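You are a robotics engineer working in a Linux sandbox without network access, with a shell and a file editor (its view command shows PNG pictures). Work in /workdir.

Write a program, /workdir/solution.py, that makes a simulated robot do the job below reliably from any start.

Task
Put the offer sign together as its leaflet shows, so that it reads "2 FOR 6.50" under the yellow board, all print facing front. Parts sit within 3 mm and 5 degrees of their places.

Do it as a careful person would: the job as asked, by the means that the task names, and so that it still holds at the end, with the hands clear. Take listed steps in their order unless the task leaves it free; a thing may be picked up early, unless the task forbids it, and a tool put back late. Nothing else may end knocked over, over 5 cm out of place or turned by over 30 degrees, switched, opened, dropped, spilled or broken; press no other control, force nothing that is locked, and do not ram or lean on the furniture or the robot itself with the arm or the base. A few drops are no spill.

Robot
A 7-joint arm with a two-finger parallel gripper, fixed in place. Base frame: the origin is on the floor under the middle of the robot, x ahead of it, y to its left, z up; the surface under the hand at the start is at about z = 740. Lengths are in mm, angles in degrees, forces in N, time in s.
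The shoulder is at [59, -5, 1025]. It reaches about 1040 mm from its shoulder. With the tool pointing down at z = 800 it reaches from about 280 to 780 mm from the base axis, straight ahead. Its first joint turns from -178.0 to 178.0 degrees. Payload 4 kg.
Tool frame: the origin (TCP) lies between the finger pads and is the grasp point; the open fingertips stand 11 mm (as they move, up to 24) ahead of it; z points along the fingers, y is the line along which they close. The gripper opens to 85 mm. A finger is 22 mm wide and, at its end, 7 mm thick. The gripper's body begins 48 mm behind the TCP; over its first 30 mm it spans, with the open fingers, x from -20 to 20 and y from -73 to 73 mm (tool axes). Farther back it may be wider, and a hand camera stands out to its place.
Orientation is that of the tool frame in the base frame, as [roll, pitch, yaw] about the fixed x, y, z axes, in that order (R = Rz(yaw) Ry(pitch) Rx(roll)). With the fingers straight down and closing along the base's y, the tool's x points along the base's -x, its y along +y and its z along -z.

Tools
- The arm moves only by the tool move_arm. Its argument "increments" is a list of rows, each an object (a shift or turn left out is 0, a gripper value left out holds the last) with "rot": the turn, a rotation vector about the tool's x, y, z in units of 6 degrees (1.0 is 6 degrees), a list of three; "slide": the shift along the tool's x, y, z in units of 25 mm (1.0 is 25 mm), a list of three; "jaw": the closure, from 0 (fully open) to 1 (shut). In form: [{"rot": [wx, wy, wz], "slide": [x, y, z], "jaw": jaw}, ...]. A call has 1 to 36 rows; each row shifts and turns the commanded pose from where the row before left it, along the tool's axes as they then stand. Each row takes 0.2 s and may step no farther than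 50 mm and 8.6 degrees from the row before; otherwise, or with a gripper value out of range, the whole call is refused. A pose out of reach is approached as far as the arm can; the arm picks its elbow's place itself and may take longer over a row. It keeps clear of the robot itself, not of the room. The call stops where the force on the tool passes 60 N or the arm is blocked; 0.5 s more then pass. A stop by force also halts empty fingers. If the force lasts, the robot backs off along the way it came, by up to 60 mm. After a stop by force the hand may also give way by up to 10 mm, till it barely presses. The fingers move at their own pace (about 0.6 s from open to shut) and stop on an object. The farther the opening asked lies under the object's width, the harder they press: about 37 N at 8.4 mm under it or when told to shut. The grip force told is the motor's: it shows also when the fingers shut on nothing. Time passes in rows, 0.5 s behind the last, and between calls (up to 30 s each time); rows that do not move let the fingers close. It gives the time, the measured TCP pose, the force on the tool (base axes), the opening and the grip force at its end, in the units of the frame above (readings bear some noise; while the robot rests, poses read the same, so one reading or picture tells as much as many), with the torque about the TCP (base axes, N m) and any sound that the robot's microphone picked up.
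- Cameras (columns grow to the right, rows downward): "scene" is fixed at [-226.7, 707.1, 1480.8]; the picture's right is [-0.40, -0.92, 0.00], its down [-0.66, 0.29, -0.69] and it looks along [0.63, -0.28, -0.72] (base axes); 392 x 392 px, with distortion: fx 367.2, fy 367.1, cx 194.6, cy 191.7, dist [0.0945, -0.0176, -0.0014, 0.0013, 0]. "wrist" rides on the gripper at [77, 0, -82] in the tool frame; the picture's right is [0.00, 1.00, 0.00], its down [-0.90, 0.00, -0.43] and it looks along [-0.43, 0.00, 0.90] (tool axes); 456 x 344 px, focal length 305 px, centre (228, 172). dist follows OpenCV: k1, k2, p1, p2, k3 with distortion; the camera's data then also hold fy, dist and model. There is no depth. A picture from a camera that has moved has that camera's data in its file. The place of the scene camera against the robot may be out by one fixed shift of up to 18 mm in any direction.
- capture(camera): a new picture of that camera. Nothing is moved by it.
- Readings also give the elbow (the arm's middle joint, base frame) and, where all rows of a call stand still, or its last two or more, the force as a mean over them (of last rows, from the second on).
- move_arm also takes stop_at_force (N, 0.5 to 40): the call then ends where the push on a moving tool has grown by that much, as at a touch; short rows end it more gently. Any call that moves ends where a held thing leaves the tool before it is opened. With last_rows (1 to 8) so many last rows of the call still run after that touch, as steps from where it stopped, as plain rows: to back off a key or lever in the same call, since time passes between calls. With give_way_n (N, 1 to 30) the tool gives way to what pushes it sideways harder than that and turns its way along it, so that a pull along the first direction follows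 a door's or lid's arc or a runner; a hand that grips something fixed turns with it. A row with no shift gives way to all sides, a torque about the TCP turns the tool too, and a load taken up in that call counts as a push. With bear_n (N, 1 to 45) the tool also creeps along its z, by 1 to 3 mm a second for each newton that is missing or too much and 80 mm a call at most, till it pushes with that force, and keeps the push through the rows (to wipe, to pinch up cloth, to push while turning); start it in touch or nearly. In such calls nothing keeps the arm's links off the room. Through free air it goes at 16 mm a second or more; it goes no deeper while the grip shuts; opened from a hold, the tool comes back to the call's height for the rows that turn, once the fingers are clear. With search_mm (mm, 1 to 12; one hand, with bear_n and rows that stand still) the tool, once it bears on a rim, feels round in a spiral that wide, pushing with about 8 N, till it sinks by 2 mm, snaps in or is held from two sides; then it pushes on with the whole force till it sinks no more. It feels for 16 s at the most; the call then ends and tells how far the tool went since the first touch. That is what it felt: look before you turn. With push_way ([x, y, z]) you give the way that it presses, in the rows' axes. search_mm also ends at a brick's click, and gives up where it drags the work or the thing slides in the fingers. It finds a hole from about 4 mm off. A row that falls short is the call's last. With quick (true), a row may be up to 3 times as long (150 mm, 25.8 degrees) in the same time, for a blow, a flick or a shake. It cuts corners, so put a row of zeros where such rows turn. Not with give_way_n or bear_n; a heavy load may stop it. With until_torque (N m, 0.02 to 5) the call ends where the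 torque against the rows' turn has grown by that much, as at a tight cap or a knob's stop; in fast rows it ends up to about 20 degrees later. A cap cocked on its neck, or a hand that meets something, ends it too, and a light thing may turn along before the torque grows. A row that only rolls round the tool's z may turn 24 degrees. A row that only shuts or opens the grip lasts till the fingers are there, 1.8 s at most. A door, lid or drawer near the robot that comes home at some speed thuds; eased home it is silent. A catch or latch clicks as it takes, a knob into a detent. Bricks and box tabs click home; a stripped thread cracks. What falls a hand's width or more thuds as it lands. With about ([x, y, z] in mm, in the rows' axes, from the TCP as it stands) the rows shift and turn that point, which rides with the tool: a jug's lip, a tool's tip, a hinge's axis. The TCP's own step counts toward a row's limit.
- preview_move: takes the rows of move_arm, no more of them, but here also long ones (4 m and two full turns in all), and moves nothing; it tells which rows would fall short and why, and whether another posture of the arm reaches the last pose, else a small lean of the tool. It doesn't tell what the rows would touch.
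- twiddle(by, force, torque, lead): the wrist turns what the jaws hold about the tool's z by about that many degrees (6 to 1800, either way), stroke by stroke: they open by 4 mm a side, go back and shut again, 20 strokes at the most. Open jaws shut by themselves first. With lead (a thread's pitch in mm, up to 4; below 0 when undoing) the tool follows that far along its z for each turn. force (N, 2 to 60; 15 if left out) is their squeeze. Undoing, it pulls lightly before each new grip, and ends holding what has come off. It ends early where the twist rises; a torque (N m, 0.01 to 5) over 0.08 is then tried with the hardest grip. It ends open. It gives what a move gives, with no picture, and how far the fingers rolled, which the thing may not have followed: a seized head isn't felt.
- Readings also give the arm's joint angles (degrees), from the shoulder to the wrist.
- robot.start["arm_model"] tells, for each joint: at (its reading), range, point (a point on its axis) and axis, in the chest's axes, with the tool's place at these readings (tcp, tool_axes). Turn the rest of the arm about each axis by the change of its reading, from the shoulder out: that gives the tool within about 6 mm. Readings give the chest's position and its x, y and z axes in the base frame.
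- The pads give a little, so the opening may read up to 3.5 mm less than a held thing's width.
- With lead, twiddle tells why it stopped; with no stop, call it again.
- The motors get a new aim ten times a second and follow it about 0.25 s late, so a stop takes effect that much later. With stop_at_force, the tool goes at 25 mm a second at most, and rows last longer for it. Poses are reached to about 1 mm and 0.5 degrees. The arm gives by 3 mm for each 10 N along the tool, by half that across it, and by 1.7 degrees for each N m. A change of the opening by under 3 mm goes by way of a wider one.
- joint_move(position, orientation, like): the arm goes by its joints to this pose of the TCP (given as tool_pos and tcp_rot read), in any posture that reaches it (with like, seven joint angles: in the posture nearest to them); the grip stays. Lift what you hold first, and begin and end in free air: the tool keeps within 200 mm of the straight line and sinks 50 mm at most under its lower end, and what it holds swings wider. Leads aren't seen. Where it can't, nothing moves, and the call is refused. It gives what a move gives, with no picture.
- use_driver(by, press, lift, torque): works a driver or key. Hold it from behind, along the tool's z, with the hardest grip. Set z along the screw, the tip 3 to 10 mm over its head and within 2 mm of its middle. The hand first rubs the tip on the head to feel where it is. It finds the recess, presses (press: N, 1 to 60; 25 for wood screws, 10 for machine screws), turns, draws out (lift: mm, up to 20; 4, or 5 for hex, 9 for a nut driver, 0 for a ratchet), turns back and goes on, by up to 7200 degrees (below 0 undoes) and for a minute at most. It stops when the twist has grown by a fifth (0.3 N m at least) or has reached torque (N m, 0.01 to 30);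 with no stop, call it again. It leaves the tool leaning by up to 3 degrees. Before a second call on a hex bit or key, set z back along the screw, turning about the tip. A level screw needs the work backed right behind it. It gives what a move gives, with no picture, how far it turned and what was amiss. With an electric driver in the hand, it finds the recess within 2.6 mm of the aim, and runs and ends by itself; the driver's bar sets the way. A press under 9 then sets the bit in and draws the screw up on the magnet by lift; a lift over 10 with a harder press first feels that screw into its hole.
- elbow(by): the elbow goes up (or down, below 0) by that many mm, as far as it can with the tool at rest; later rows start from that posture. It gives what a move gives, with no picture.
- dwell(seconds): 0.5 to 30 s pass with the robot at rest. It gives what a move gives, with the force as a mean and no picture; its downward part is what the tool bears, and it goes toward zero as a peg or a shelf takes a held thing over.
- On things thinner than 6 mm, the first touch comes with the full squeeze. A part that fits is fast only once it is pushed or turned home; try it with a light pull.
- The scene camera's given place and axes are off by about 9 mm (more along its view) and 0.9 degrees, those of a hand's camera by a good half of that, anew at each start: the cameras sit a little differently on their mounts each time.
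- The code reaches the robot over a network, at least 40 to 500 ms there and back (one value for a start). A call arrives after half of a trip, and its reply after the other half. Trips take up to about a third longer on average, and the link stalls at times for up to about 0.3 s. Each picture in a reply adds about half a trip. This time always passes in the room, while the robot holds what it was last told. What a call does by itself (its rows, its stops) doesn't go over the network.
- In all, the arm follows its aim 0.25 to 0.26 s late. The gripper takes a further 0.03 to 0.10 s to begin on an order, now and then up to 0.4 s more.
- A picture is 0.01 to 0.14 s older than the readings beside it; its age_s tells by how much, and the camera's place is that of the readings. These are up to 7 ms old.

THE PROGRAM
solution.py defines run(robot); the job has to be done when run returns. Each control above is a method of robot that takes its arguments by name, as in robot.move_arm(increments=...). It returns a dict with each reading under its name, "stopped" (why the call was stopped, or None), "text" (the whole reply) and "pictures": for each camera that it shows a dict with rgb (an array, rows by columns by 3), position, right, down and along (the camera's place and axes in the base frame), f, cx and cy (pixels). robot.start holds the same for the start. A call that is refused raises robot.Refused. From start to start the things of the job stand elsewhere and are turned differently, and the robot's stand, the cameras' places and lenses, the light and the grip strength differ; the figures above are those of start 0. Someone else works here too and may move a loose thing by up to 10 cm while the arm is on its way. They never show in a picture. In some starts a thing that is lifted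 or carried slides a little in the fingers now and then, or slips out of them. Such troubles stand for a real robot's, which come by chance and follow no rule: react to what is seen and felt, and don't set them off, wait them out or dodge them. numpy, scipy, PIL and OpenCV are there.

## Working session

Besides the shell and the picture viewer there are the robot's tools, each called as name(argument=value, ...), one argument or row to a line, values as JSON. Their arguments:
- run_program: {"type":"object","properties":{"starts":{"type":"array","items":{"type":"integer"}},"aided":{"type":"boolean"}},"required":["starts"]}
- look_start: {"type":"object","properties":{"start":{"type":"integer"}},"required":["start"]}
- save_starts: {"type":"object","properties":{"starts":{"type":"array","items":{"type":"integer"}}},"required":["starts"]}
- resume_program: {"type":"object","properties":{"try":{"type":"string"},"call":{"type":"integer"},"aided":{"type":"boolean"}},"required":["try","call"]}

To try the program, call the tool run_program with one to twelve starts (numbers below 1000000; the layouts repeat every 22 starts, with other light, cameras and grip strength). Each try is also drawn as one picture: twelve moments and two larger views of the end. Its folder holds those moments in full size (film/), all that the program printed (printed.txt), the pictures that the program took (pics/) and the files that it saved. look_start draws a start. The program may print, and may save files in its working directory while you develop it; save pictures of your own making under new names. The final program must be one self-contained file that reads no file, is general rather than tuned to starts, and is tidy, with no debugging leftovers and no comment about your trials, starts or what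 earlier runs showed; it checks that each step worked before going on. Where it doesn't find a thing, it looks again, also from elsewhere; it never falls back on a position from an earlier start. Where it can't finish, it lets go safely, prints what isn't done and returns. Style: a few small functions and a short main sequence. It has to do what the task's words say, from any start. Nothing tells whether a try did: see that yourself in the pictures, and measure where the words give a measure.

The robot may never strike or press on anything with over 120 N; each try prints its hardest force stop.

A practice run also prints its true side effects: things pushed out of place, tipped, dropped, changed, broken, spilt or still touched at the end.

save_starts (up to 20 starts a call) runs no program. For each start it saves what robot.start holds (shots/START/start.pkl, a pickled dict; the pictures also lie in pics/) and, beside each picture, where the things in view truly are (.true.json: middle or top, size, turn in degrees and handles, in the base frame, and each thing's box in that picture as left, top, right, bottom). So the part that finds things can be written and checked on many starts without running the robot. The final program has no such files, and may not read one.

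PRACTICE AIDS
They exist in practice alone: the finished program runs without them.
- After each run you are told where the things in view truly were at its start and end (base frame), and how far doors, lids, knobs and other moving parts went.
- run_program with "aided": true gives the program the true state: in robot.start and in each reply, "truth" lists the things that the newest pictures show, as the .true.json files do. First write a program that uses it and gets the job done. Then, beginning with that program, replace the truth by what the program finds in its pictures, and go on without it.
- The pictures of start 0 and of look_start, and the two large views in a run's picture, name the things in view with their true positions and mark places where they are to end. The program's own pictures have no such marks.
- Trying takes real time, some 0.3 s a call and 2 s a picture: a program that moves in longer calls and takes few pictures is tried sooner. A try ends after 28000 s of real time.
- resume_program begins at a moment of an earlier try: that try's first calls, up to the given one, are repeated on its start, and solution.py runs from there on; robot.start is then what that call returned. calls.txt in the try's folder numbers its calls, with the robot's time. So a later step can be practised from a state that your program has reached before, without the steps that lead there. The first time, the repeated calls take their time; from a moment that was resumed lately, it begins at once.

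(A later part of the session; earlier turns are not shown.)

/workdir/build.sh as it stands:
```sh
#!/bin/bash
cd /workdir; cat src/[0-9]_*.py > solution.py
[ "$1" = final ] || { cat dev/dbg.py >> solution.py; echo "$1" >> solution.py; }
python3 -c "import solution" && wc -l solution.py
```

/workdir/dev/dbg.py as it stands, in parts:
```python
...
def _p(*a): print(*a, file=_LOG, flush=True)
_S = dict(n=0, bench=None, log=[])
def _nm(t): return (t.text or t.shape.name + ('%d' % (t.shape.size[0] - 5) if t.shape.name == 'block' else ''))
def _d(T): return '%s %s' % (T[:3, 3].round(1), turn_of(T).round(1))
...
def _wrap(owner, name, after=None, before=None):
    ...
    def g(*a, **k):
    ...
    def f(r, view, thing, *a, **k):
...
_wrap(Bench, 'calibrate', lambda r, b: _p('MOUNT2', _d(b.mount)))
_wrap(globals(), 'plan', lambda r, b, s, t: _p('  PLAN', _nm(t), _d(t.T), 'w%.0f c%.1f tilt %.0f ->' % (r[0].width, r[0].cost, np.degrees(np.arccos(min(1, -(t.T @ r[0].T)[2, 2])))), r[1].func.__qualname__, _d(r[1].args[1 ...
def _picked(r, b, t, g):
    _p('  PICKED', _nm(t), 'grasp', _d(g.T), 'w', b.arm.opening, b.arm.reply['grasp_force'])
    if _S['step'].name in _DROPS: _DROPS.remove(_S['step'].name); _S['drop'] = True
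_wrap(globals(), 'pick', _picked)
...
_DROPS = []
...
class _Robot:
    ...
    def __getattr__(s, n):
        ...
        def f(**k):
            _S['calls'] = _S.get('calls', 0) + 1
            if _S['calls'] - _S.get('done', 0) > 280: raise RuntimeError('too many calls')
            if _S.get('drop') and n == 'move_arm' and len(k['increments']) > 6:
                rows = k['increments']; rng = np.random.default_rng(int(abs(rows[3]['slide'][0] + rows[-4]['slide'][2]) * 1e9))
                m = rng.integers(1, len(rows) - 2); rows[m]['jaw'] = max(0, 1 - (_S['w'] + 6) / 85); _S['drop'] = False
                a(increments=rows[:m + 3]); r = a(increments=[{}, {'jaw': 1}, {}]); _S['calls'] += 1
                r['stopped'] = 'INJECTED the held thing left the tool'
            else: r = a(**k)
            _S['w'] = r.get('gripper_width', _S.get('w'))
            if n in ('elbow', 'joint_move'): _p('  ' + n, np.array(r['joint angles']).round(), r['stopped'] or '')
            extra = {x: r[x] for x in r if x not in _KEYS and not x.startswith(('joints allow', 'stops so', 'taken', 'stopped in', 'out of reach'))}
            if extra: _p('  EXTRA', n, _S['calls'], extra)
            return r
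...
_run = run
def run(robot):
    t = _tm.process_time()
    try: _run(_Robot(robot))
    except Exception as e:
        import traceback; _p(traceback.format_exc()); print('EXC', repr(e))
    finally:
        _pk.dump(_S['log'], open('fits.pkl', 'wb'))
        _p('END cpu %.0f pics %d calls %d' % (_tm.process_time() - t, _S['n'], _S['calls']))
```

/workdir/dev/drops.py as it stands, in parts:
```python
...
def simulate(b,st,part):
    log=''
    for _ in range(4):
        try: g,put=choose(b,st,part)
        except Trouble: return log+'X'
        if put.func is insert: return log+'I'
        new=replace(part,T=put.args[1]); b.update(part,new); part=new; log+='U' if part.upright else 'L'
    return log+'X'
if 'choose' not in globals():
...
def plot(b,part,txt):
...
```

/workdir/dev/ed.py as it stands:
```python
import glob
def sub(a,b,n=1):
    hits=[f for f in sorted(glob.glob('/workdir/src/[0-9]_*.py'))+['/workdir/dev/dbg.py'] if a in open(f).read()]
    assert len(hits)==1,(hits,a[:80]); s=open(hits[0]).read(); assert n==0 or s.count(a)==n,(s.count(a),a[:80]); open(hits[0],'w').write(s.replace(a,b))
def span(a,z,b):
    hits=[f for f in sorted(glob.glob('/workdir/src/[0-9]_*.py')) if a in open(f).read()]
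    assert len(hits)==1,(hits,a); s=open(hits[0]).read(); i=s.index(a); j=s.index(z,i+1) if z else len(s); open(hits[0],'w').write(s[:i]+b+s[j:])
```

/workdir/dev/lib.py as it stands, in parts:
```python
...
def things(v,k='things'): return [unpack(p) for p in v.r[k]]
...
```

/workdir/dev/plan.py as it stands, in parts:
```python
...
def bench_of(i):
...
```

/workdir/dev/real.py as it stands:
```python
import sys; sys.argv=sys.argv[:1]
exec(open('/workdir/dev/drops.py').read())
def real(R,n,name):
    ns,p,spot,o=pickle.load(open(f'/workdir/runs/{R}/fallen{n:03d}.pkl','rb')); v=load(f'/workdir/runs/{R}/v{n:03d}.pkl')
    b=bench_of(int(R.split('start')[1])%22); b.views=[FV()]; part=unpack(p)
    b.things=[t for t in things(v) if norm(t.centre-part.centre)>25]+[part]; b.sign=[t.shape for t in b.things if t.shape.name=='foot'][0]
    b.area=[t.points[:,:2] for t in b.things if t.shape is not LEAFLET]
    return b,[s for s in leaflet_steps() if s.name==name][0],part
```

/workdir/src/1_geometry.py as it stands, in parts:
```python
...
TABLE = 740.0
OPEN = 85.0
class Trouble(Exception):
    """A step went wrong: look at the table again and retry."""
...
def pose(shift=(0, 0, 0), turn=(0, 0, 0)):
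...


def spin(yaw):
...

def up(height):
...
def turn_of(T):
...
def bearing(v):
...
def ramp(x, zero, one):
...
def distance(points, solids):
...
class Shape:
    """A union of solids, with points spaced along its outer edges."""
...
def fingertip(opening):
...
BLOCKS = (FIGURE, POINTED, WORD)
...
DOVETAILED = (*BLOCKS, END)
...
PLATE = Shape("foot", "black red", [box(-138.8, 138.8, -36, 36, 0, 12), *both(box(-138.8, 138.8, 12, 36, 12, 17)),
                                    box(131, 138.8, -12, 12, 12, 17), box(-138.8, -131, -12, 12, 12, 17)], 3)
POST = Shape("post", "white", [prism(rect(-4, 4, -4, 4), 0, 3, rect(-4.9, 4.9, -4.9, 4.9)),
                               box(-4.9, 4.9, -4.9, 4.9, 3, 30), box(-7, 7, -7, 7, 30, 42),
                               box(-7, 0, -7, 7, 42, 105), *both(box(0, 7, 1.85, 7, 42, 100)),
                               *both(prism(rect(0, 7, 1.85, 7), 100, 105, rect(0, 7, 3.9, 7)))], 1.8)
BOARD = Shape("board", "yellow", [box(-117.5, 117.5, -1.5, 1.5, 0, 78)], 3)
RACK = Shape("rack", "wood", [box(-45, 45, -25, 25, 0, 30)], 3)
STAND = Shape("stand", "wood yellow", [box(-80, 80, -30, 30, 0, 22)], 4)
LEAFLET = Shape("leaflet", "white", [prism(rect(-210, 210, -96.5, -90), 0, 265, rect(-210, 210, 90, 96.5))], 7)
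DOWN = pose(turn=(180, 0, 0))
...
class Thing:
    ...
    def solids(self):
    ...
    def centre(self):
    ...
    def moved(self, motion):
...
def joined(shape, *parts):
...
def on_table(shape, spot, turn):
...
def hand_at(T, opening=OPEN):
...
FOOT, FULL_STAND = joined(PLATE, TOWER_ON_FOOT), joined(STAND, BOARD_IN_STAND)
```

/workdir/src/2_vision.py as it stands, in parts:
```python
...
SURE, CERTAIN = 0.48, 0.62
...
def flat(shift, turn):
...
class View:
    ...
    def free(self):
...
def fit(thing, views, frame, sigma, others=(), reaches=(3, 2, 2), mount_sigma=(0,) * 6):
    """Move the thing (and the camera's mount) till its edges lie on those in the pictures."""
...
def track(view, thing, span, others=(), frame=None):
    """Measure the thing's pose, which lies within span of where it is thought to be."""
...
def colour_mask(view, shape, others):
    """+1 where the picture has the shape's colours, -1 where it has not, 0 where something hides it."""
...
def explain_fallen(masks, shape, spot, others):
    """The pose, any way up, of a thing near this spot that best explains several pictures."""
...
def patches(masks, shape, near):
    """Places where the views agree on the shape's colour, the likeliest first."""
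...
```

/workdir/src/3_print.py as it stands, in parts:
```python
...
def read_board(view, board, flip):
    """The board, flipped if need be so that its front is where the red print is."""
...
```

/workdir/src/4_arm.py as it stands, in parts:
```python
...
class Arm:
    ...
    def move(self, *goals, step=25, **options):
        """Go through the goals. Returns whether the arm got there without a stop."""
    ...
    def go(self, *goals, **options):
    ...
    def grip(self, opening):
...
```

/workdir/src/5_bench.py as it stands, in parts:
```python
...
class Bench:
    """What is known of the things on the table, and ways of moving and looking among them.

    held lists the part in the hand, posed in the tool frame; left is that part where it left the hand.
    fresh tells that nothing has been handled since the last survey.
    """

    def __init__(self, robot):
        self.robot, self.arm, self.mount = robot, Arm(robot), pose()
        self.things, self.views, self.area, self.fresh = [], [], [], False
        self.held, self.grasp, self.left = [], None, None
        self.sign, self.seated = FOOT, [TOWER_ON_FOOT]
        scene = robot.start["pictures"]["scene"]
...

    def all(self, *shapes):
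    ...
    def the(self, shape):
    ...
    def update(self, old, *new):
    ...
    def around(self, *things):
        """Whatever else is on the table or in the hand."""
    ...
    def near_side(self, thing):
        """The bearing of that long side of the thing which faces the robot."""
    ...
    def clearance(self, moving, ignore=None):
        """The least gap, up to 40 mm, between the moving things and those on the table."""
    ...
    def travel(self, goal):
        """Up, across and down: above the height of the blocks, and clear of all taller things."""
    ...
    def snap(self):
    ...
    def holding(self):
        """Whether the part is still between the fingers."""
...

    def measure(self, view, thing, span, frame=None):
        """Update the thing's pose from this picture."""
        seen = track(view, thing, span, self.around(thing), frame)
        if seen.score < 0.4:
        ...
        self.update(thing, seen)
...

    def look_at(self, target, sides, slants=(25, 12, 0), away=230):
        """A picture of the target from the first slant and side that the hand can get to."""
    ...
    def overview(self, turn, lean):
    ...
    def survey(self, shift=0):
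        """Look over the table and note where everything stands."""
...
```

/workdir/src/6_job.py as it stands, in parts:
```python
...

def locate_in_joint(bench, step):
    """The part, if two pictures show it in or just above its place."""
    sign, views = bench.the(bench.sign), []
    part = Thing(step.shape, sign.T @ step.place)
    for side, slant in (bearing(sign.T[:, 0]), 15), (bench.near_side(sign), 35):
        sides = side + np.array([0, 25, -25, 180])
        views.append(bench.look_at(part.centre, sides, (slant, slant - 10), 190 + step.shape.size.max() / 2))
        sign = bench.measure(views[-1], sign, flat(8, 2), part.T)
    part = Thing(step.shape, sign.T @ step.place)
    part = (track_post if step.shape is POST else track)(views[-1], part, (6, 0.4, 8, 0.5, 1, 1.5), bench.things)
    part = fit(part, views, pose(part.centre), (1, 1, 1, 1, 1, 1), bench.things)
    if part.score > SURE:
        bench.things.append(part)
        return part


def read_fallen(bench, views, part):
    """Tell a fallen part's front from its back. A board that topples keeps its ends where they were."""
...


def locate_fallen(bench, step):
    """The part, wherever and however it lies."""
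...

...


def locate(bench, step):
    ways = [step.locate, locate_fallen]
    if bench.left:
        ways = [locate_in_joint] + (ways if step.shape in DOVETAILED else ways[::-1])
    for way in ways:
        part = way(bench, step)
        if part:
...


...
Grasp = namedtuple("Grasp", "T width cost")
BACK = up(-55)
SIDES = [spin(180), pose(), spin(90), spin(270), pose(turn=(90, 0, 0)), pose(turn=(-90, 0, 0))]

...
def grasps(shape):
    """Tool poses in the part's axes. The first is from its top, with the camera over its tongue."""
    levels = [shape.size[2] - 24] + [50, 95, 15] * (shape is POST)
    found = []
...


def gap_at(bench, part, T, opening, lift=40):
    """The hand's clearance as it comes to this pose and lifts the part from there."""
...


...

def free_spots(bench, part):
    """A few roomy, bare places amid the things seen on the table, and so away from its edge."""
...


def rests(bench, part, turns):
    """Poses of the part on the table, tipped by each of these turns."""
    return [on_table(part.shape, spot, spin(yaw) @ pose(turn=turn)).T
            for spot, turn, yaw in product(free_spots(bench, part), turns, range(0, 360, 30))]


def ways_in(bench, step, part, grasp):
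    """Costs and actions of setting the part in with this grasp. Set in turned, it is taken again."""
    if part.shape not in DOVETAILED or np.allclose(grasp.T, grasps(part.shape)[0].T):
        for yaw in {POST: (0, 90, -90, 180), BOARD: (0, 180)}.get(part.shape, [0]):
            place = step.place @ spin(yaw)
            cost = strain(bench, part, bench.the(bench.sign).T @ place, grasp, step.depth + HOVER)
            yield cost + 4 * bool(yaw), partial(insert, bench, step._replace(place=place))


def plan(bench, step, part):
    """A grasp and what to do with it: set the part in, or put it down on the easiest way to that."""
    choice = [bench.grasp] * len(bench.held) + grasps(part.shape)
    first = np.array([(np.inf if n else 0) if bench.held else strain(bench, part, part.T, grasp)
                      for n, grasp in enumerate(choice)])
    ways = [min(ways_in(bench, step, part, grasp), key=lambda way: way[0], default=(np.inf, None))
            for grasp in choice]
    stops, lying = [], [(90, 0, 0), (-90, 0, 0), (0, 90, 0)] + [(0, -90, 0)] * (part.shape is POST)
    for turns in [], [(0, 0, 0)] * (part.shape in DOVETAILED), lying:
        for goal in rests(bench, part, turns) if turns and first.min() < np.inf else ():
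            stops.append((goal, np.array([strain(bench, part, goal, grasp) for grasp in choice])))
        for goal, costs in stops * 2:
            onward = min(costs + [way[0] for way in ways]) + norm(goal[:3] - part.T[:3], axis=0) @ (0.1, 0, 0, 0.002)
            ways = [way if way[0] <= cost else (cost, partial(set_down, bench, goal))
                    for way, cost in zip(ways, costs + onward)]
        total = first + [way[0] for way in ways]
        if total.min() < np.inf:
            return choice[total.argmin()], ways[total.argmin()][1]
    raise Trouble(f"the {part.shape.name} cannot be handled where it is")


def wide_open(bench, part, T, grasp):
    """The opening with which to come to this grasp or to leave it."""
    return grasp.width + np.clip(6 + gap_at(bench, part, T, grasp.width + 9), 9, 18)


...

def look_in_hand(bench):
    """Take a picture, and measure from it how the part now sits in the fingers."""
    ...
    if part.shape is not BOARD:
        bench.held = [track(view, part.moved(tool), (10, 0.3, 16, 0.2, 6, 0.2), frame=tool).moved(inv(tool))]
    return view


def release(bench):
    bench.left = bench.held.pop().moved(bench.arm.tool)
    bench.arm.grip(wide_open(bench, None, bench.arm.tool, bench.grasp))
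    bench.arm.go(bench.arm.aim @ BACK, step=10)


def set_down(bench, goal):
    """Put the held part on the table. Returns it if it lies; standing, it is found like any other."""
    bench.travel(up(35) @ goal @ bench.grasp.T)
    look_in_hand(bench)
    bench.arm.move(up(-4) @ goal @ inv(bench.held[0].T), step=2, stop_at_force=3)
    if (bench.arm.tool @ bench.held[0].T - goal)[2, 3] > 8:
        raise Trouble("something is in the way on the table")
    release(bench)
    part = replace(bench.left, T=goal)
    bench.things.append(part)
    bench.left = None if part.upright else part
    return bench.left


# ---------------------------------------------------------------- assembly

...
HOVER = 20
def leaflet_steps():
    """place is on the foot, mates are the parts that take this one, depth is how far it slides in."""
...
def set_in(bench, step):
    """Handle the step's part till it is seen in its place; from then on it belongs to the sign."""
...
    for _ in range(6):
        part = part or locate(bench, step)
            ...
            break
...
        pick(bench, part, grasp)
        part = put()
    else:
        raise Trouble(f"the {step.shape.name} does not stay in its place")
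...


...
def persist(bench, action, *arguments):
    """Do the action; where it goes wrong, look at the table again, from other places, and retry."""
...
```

View /workdir/pics/a.png

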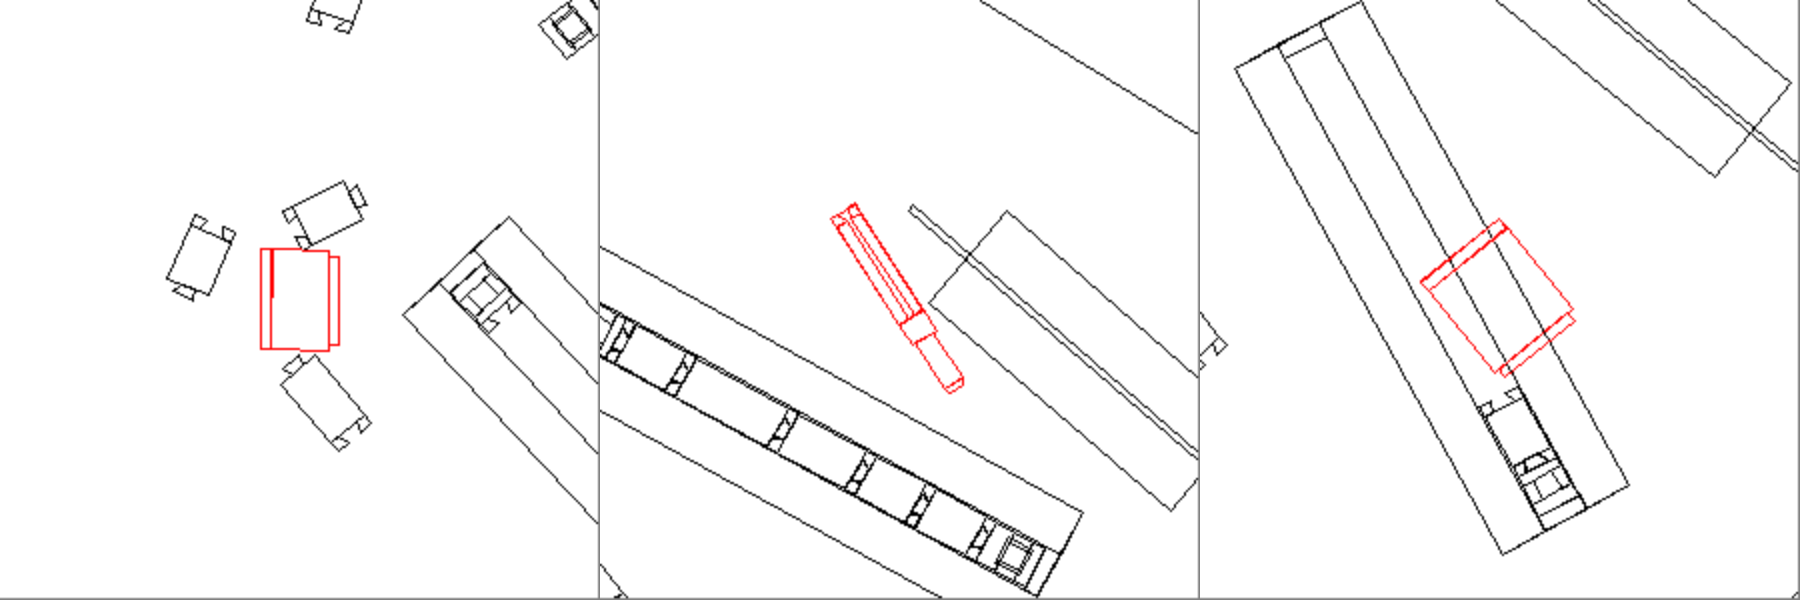

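```bash
cd /workdir; cat > /tmp/e.py <<'E'
exec(open('dev/ed.py').read())
span('''def locate_in_joint(''','''def read_fallen(''','''def locate_in_joint(bench, step):
    """The part, if two pictures show it in or just above its place."""
    sign, views = bench.the(bench.sign), []
    for side, slant in (bench.near_side(sign), 35), (bearing(sign.T[:, 0]), 15):
        part, sides = Thing(step.shape, sign.T @ step.place), side + np.array([0, 25, -25, 180])
        views.append(bench.look_at(part.centre, sides, (slant, slant - 10), 190 + step.shape.size.max() / 2))
    sign = bench.measure(views[1], sign, flat(8, 2), part.T, [part])
    part = Thing(step.shape, sign.T @ step.place)
    part = (track_post if step.shape is POST else track)(views[0], part, (6, 0.4, 8, 0.5, 1, 1.5), bench.things)
    part = fit(part, views, pose(part.centre), (1, 1, 1, 1, 1, 1), bench.things)
    if part.score > SURE:
        bench.things.append(part)
        return part


''')
span('''def locate_fallen(''','''def locate(''','''def surroundings(bench, shape):
    """The things that are certainly not the fallen part, the sign as its single parts."""
    sign = bench.the(bench.sign)
    doubtful = [t for t in bench.all(*DOVETAILED) if t.shape.name == shape.name and not t.text]
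    return bench.around(sign, *doubtful) + [t.moved(sign.T) for t in [Thing(PLATE, pose()), *bench.seated]]


def masks_of(views, shape, others):
    tall = [t for t in others if t.shape not in (PLATE, RACK, STAND) or t.shape.colours[0] in shape.colours]
    return {view: colour_mask(view, shape, tall) for view in views}


def examine(bench, step, spot):
    """The part, however it lies, if pictures from four sides show it near this spot."""
    shape, others, side = step.shape, surroundings(bench, step.shape), bearing(spot - bench.arm.shoulder)
    views = [bench.look_at(spot, [side + turn], (35, 25, 12, 0), 190 + 0.7 * shape.size.max())
             for turn in (-135, -45, 45, 135)]
    part = read_fallen(bench, views, explain_fallen(masks_of(views, shape, others), shape, spot, others))
    right = part.text == step.name if part.text or shape in BLOCKS and part.upright else True
    if right and part.score > SURE:
        same = [t for t in bench.all(*DOVETAILED) if not t.text and distance(t.points, part.solids).min() < -2]
        bench.things = bench.around(*same) + [part]
        return part


def locate_fallen(bench, step):
    masks = masks_of(bench.views, step.shape, surroundings(bench, step.shape))
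    for spot in patches(masks, step.shape, (bench.left or bench.the(bench.sign)).centre)[:3]:
        part = examine(bench, step, spot)
        if part:
            return part


''')
span('''def gap_at(''','''def free_spots(''','''def approach(bench, part, where, grasp, skews=SKEWS[:1], lift=40):
    """The easiest way to this grasp with the part at that pose; its cost is infinite where there is none."""
    ways, pivot = [Approach(np.inf, None, None)], up(fingertip(grasp.width) - 12)
    for shift, roll, yaw in skews:
        T, skew = where @ grasp.T, abs(roll) + abs(yaw)
        if shift or skew:
            T = pose(shift * T[:3, 0] * (1, 1, 0)) @ T @ pivot @ pose(turn=(roll, 0, yaw)) @ inv(pivot)
        span = grasp.width + 0.55 * skew
        if T[2, 2] > -0.45 or span > OPEN - 5:
            continue
        height = min(hand_at(T, span).height, hand_at(T, span + 9).height)
        if height > 0.1 and all(map(bench.arm.reaches, (T, T @ BACK, up(lift) @ T))):
            gap = bench.clearance([hand_at(on_way, span + 9) for on_way in (T, T @ up(-28), up(lift) @ T)], part)
            cost = grasp.cost + 6 * (1 + T[2, 2]) + (abs(shift) + skew) / 10 + ramp(gap, 12, 0) + ramp(height, 2, 0)
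            ways += [Approach(cost, T, span + (9 if skew else np.clip(6 + gap, 9, 18)))] * int(gap > 1.5)
    return min(ways, key=lambda way: way.cost)


''')
sub('''BACK = up(-55)
''','''Approach = namedtuple("Approach", "cost T opening")
Way = namedtuple("Way", "cost action")
BACK = up(-55)
SKEWS = list(product((0, -11, 11), (0, -15, 15, -30, 30), (0, -20, 20)))
''')
span('''def rests(''','''def look_in_hand(''','''def rests(bench, part, turns):
    """Poses of the part on the table, tipped by each of these turns. The board lies overhanging the rack."""
    turns = [spin(yaw) @ pose(turn=turn) for turn, yaw in product(turns, range(0, 360, 30))]
    if part.shape is not BOARD:
        return [on_table(part.shape, spot, turn).T for spot, turn in product(free_spots(bench, part), turns)]
    return [rack.T @ up(RACK.size[2] - TABLE) @ on_table(BOARD, turn[:3, 2] * (RACK.size / 2 - 10), turn).T
            for rack, turn in product(bench.all(RACK), turns) if abs(turn[2, 1]) > 0.5]


def way_in(bench, step, part, grasp):
    """The easiest way to set the part in with this grasp. If that leaves it turned, it is taken again."""
    ways = [Way(np.inf, None)]
    if part.shape not in DOVETAILED or grasp is grasps(part.shape)[0]:
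        for yaw in {POST: (0, 90, -90, 180), BOARD: (0, 180)}.get(part.shape, [0]):
            place = step.place @ spin(yaw)
            cost = approach(bench, part, bench.the(bench.sign).T @ place, grasp, lift=step.depth + HOVER).cost
            ways.append(Way(cost + 4 * bool(yaw), partial(insert, bench, step._replace(place=place))))
    return min(ways, key=lambda way: way.cost)


def plan(bench, step, part, first):
    """Given the first cost of each grasp: which one to take, and whether to set the part in or down with it."""
    shape, stops = part.shape, []
    ways = [way_in(bench, step, part, grasp) for grasp in grasps(shape)]
    lying = [(90, 0, 0), (-90, 0, 0), (0, 90, 0)] + [(0, -90, 0)] * (shape is POST)
    skews = SKEWS[:15:3] if shape is BOARD else SKEWS[:1]
    for turns in [], [(0, 0, 0)] * (shape in DOVETAILED), lying:
        for goal in rests(bench, part, turns) if turns and min(first) < np.inf else ():
            stops.append((goal, np.array([approach(bench, part, goal, g, skews).cost for g in grasps(shape)])))
        for goal, costs in stops * 2:
            onward = min(costs + [way.cost for way in ways]) + norm(goal - part.T, axis=0) @ (0.1, 0, 0, 0.002)
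            ways = [way if way.cost <= cost else Way(cost, partial(set_down, bench, step, goal))
                    for way, cost in zip(ways, costs + onward)]
        total = np.add(first, [way.cost for way in ways])
        if total.min() < np.inf:
            return total.argmin(), ways[total.argmin()].action
    raise Trouble(f"the {shape.name} cannot be handled where it is")


def pick(bench, part, grasp, way):
    arm, aim = bench.arm, inv(part.T) @ way.T
    arm.grip(way.opening)
    bench.travel(way.T @ BACK)
    span = (0, 3, 0, 0, 0, 0.3) if part.shape is BOARD else flat(3, 3)
    part = bench.measure(bench.snap(), part, span, pose(part.centre) @ spin(bearing(part.T[:, 0])))
    arm.go(part.T @ aim, stop_at_force=4)
    arm.grip(0)
    if not grasp.width - 2.5 < arm.opening < way.opening - 4:
        raise Trouble(f"the fingers missed the {part.shape.name}")
    off = inv(arm.tool) @ part.T @ grasp.T
    bench.update(part)
    bench.held = [replace(part, T=pose(off[:3, 3] * (1, 0, 1), turn_of(off) * (0, 1, 0)) @ inv(grasp.T))]
    bench.grasp, bench.fresh = grasp, False
    arm.go(up(40) @ arm.aim, stop_at_force=15)


def take(bench, step, part):
    """Pick the part up, askew if there is no room to do it squarely. Returns what to do with it next."""
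    for skews in SKEWS[:1], SKEWS:
        ways = [approach(bench, part, part.T, grasp, skews) for grasp in grasps(part.shape)]
        if any(way.cost < np.inf for way in ways):
            break
    index, action = plan(bench, step, part, [way.cost for way in ways])
    pick(bench, part, grasps(part.shape)[index], ways[index])
    return action


''')
sub('''        bench.held = [track(view, part.moved(tool), (10, 0.3, 16, 0.2, 6, 0.2), frame=tool).moved(inv(tool))]
''','''        seen = track(view, part.moved(tool), (10, 0.3, 16, 0.2, 6, 0.2), frame=tool)
        bench.held = [seen.moved(inv(tool)) if seen.score > 0.3 else part]
''')
span('''def release(''','''# ---------------------------------------------------------------- assembly''','''def release(bench):
    arm, width = bench.arm, bench.grasp.width
    bench.left = bench.held.pop().moved(arm.tool)
    arm.grip(width + np.clip(6 + bench.clearance([hand_at(arm.tool, width + 9)]), 9, 18))
    arm.go(arm.aim @ BACK, step=10)


def set_down(bench, step, goal):
    """Put the held part down. Returns it if it lies; standing, it is found like any other."""
    bench.travel(up(35) @ goal @ bench.grasp.T)
    look_in_hand(bench)
    bench.arm.move(up(-4) @ goal @ inv(bench.held[0].T), step=2, stop_at_force=3)
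    if (bench.arm.tool @ bench.held[0].T - goal)[2, 3] > 14:
        raise Trouble("something is in the way on the table")
    release(bench)
    if not bench.left.upright:
        return examine(bench, step, bench.left.centre)
    bench.things, bench.left = bench.things + [replace(bench.left, T=goal)], None


''')
sub('''    part = plan(bench, step, bench.held[0].moved(bench.arm.tool))[1]() if bench.held else None
''','''    part = None
    if bench.held:
        first = [0 if grasp is bench.grasp else np.inf for grasp in grasps(step.shape)]
        part = plan(bench, step, bench.held[0].moved(bench.arm.tool), first)[1]()
''')
sub('''        grasp, put = plan(bench, step, part)
        pick(bench, part, grasp)
        part = put()
''','''        part = take(bench, step, part)()
''')
sub('''    def measure(self, view, thing, span, frame=None):''','''    def measure(self, view, thing, span, frame=None, hiding=()):''')
sub('''track(view, thing, span, self.around(thing), frame)''','''track(view, thing, span, [*self.around(thing), *hiding], frame)''')
s=open('dev/dbg.py').read(); i=s.index("_wrap(globals(), 'plan'"); j=s.index("    if _S['step'].name in _DROPS")
s=s[:i]+'''_wrap(globals(), 'plan', lambda r, b, s, t, f: _p('  PLAN', _nm(t), _d(t.T), 'w%.0f c%.1f ->' % (grasps(t.shape)[r[0]].width, f[r[0]]), r[1].func.__qualname__, _d(r[1].args[2]) if len(r[1].args) > 2 else 'joint %.0f' % bearing(r[1].args[1].place[:, 0])))
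def _picked(r, b, t, g, w):
    _p('  PICKED', _nm(t), 'grasp', _d(g.T), 'skew', _d(inv(t.T @ g.T) @ w.T), 'w', b.arm.opening, b.arm.reply['grasp_force'])
'''+s[j:]
open('dev/dbg.py','w').write(s)
s=open('dev/drops.py').read()
s=s.replace("    def choose(b,st,part): return plan(b,st,part)","""    PK=[]
    def pick(b,p,g,w): PK.append((g,w,not np.allclose(p.T@g.T,w.T)))
    def choose(b,st,part): return 0,take(b,st,part)""").replace("put.args[1]","put.args[2]").replace("        if put.func is insert","        log+='s'*PK[-1][2]\n        if put.func is insert")
open('dev/drops.py','w').write(s)
E
python3 /tmp/e.py
cat > /tmp/p.py <<'E'
exec(open('/workdir/dev/real.py').read())
for a in ('018_start201',51,'2'),('018_start203',154,'left post'):
    b,st,part=real(*a); PK.clear(); t=time.time(); print(simulate(b,st,part),time.time()-t); g,w,_=PK[0]; print(g.width,w.cost,w.opening,d6(inv(part.T@g.T)@w.T),w.T[:3,2])
E
python3 /tmp/p.py &
cat > /tmp/q.py <<'E'
exec(open('/workdir/dev/real.py').read())
st=list(leaflet_steps())
for i in range(0,22,2):
    b=bench_of(i); foot=b.the(FOOT); b.seated+=[Thing(s.shape,s.place) for s in st[:8]]; b.sign=joined(PLATE,*b.seated)
    b.things=[t for t in b.things if t.shape in (RACK,STAND,LEAFLET) or t.text in('3','8.')]+[Thing(b.sign,foot.T)]
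    rng=np.random.default_rng(i)
    while 1:
        part=on_table(BOARD,foot.centre+rng.normal(0,70,3),spin(rng.uniform(0,360))@pose(turn=(rng.choice([90,-90]),0,0)))
        if b.clearance([part])>3: break
    b.things.append(part); PK.clear(); t=time.time(); print(i,simulate(b,st[8],part),'%.0fs'%(time.time()-t),[(g.width,round(float(w.cost),1)) for g,w,_ in PK],flush=True)
E
python3 /tmp/q.py; wait
```

```text
0 LLLLX 7s [(np.float64(78.0), 2.8), (np.float64(78.0), 2.5), (np.float64(78.0), 2.5), (np.float64(78.0), 2.5)]
sUI 10.050642728805542
39.2 5.398967888909952 56.45 [-0.   -2.68  0.35] [-15.   0.   0.] [-0.26  0.48 -0.83]
sI 4.21669602394104
14.0 7.8584891269942645 42.25 [ 7.73 -2.83 -4.34] [-15.   0. -20.] [ 0.48 -0.22 -0.85]
2 LLLLX 8s [(np.float64(78.0), 2.3), (np.float64(78.0), 2.5), (np.float64(78.0), 2.5), (np.float64(78.0), 2.5)]
4 LLLLX 7s [(np.float64(78.0), 2.3), (np.float64(78.0), 2.1), (np.float64(78.0), 2.1), (np.float64(78.0), 2.1)]
6 sLLLLX 8s [(np.float64(78.0), 3.8), (np.float64(78.0), 2.5), (np.float64(78.0), 2.5), (np.float64(78.0), 2.5)]
8 X 0s []
10 LLLLX 7s [(np.float64(78.0), 2.2), (np.float64(78.0), 2.5), (np.float64(78.0), 2.5), (np.float64(78.0), 2.5)]
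12 LLLLX 7s [(np.float64(78.0), 2.2), (np.float64(78.0), 2.5), (np.float64(78.0), 2.5), (np.float64(78.0), 2.5)]
14 X 0s []
16 LLLLX 6s [(np.float64(78.0), 2.7), (np.float64(78.0), 2.1), (np.float64(78.0), 2.1), (np.float64(78.0), 2.1)]
18 LLLLX 8s [(np.float64(78.0), 2.2), (np.float64(78.0), 2.5), (np.float64(78.0), 2.5), (np.float64(78.0), 2.5)]
20 X 0s []
```

```bash
cd /workdir; cat > /tmp/e.py <<'E'
exec(open('dev/ed.py').read())
span('''    levels = [shape.size[2] - 24]''','''def approach(''','''    points = {POST: [(0, 0, z) for z in (81, 50, 95, 15)], BOARD: [(x, 0, 54) for x in (0, -45, 45, -90, 90)]}
    points, found = points.get(shape, [(0, 0, 26)]), []
    for point, side, lean, depth in product(points, SIDES, [*range(0, 360, 15), -9, 9], (6, 1, -3)):
        across = abs(side[:3, 1]) > 0.5
        width = TENON if point[2] < 20 else shape.size[across][0]
        if shape.size[across] < OPEN:
            tips = pose(np.where(across, shape.centre, point)) @ side @ DOWN @ pose(turn=(0, lean, 0)) @ up(depth)
            T = tips @ up(-fingertip(width))
            if distance(shape.points, hand_at(T, width).solids[4:]).min() > 0:
                found.append(Grasp(T, width, 1 + (6 - depth) / 10 + 0.3 * (not across[1]) + points.index(point) / 3))
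    return found


''')
sub('''POST = Shape("post"''','''TENON = 9.8
POST = Shape("post"''')
sub('''def approach(bench, part, where, grasp, skews=SKEWS[:1], lift=40):''','''def approach(bench, part, where, grasp, askew=False, lift=40):''')
sub('''    for shift, roll, yaw in skews:''','''    for shift, roll, yaw in SKEWS if askew else SKEWS[:15:3] if grasp.width < 5 else SKEWS[:1]:''')
sub('''    lying = [(90, 0, 0), (-90, 0, 0), (0, 90, 0)] + [(0, -90, 0)] * (shape is POST)
    skews = SKEWS[:15:3] if shape is BOARD else SKEWS[:1]
    for turns in [], [(0, 0, 0)] * (shape in DOVETAILED), lying:''','''    for turns in [], *attitudes(shape):''')
sub('''approach(bench, part, goal, g, skews).cost for g in grasps(shape)''','''approach(bench, part, goal, grasp).cost for grasp in grasps(shape)''')
sub('''def rests(''','''def attitudes(shape):
    """The turns with which the shape stands firmly, and those with which it lies."""
    lying = [(90, 0, 0), (-90, 0, 0), (0, 90, 0), (0, -90, 0)]
    return ([(0, 0, 0)], lying[:3]) if shape in DOVETAILED else ([], lying if shape is POST else lying[:2])


def rests(''')
sub(''' if abs(turn[2, 1]) > 0.5]
''',''']


def easiest_rest(bench, part, grasp):
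    goals = rests(bench, part, sum(attitudes(part.shape), []))
    costs = [approach(bench, part, goal, grasp).cost for goal in goals]
    if min(costs, default=np.inf) == np.inf:
        raise Trouble(f"there is no room to put the {part.shape.name} down")
    return goals[np.argmin(costs)]
''')
span('''def take(''','''def look_in_hand(''','''def take(bench, step, part):
    """Pick the part up and return what to do with it. Where it is hemmed in, it is taken askew and laid free."""
    choice = grasps(part.shape)
    ways = [approach(bench, part, part.T, grasp) for grasp in choice]
    if min(way.cost for way in ways) < np.inf:
        index, action = plan(bench, step, part, [way.cost for way in ways])
    else:
        ways = [approach(bench, part, part.T, grasp, askew=True) for grasp in choice]
        index = np.argmin([way.cost for way in ways])
        if ways[index].cost == np.inf:
            raise Trouble(f"the fingers cannot get at the {part.shape.name}")
        action = partial(set_down, bench, step, easiest_rest(bench, part, choice[index]))
    pick(bench, part, choice[index], ways[index])
    return action


''')
sub(''' if turns and min(first) < np.inf else ():''',''' if turns else ():''')
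E
python3 /tmp/e.py; python3 /tmp/p.py & python3 /tmp/q.py | sed 's/np.float64//g'; wait
```

```text
sLUI 9.263729572296143
39.2 4.655414078029278 59.2 [-0.  0.  0.] [  0.  -0. -20.] [-0.01  0.   -1.  ]
sLLI 16.42836856842041
14.0 5.677216867731781 34.0 [-11.     0.     0.02] [  0.  -0. -20.] [ 0.03  0.02 -1.  ]
0 LsI 12s [((78.0), 2.8), ((3.0), 7.7)]
2 LsI 13s [((78.0), 2.3), ((3.0), 7.3)]
4 LsI 11s [((78.0), 2.3), ((3.0), 7.3)]
6 LsI 13s [((78.0), 3.0), ((3.0), 7.3)]
8 LsI 14s [((78.0), 3.7), ((3.0), 7.7)]
10 LsI 11s [((78.0), 2.2), ((3.0), 7.3)]
12 LsI 11s [((78.0), 2.2), ((3.0), 7.3)]
14 X 1s []
16 LsI 9s [((78.0), 2.9), ((3.0), 7.4)]
18 LsI 12s [((78.0), 2.2), ((3.0), 7.3)]
20 X 1s []
```

```bash
cd /workdir; cat > /tmp/e.py <<'E'
exec(open('dev/ed.py').read())
sub('''        if shape.size[across] < OPEN:''','''        if shape.size[across] < OPEN and depth + shape.size.min() / 2 > 2:''')
sub('''if part.shape is BOARD else flat(3, 3)''','''if part.shape is BOARD and part.upright else flat(3, 3)''')
span('''def surroundings(''','''def masks_of(''','''def doubtful(bench, shape):
    """Things noted as standing on the table that might really be the fallen part."""
    return [t for t in bench.all(*DOVETAILED) if t.shape.name == shape.name and not t.text
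            and (t.score < CERTAIN or all(norm(t.centre - old.centre) > 8 for old in bench.before))]


def surroundings(bench, shape):
    """All other things, the sign as its single parts."""
    sign = bench.the(bench.sign)
    parts = [part.moved(sign.T) for part in [Thing(PLATE, pose()), *bench.seated]]
    return bench.around(sign, *doubtful(bench, shape)) + parts


''')
sub('''[t for t in bench.all(*DOVETAILED) if not t.text and distance(t.points, part.solids).min() < -2]''','''[t for t in doubtful(bench, shape) if distance(t.centre[None], part.solids) < 10]''')
sub('''    bench.grasp, bench.fresh = grasp, False''','''    bench.grasp, bench.before, bench.fresh = grasp, list(bench.things), False''')
sub('''        self.things, self.views, self.area, self.fresh = [], [], [], False''','''        self.things, self.before, self.views, self.area, self.fresh = [], [], [], [], False''')
sub('''    fresh tells that nothing has been handled since the last survey.''','''    before lists what stood about at the last pick; fresh tells that there was no pick since the survey.''')
sub('''    ways = [step.locate, locate_fallen]
    if bench.left:
        ways = [locate_in_joint] + (ways if step.shape in DOVETAILED else ways[::-1])
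    for way in ways:
''','''    for way in (locate_in_joint, locate_fallen, step.locate) if bench.left else (step.locate, locate_fallen):
''')
sub('''    if part.score > SURE:
        bench.things.append(part)
        return part


def read_fallen''','''    if part.score > SURE:
        bench.things.append(read_board(views[0], part, spin(180)) if step.shape is BOARD else part)
        return bench.things[-1]


def read_fallen''')
sub('''def set_down(bench, step, goal):
    """Put the held part down. Returns it if it lies; standing, it is found like any other."""
''','''def set_down(bench, goal):
''')
sub('''    release(bench)
    if not bench.left.upright:''','''    release(bench)


def set_aside(bench, step, goal):
    """Put the held part down for a new grasp. Returns it if it lies; standing, it is found like any other."""
    set_down(bench, goal)
    if not bench.left.upright:''')
sub('''partial(set_down, bench, step,''','''partial(set_aside, bench, step,''',2)
span('''def run(robot):''',None,'''def withdraw(bench):
    """Put down whatever is still held, and take the hand clear."""
    if bench.holding():
        set_down(bench, easiest_rest(bench, bench.held[0].moved(bench.arm.tool), bench.grasp))
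    bench.travel(bench.overview(0, 27))


def run(robot):
    bench, steps = Bench(robot), list(leaflet_steps())
    try:
        persist(bench, Bench.calibrate)
        while steps:
            persist(bench, set_in, steps[0])
            steps.pop(0)
    except Trouble as trouble:
        print(f"Not set in: {', '.join(step.name for step in steps)}. Reason: {trouble}.")
    try:
        persist(bench, withdraw)
    except Trouble as trouble:
        print(f"The hand is not clear: {trouble}.")
''')
sub('''(_S.update(step=s), _p('STEP\'''','''(_S.update(step=s), _p('STEP\'''')
E
python3 /tmp/e.py; sed -i 's/> 280: raise/> 330: raise/' dev/dbg.py
cat >> dev/dbg.py <<'E'
_SETS = None
_run2 = run
def run(robot):
    if _SETS:
        k = int(abs(robot.start['pictures']['scene']['position'][0]) * 10) % len(_SETS); _DROPS.extend(_SETS[k]); _p('DROPS', _DROPS)
    _run2(robot)
E
./build.sh '_SETS = [["2","left post","board"],["FOR","right post","board"],["end piece","left post","board"],["5","right post","board"]]'
```

```text
1378 solution.py
```

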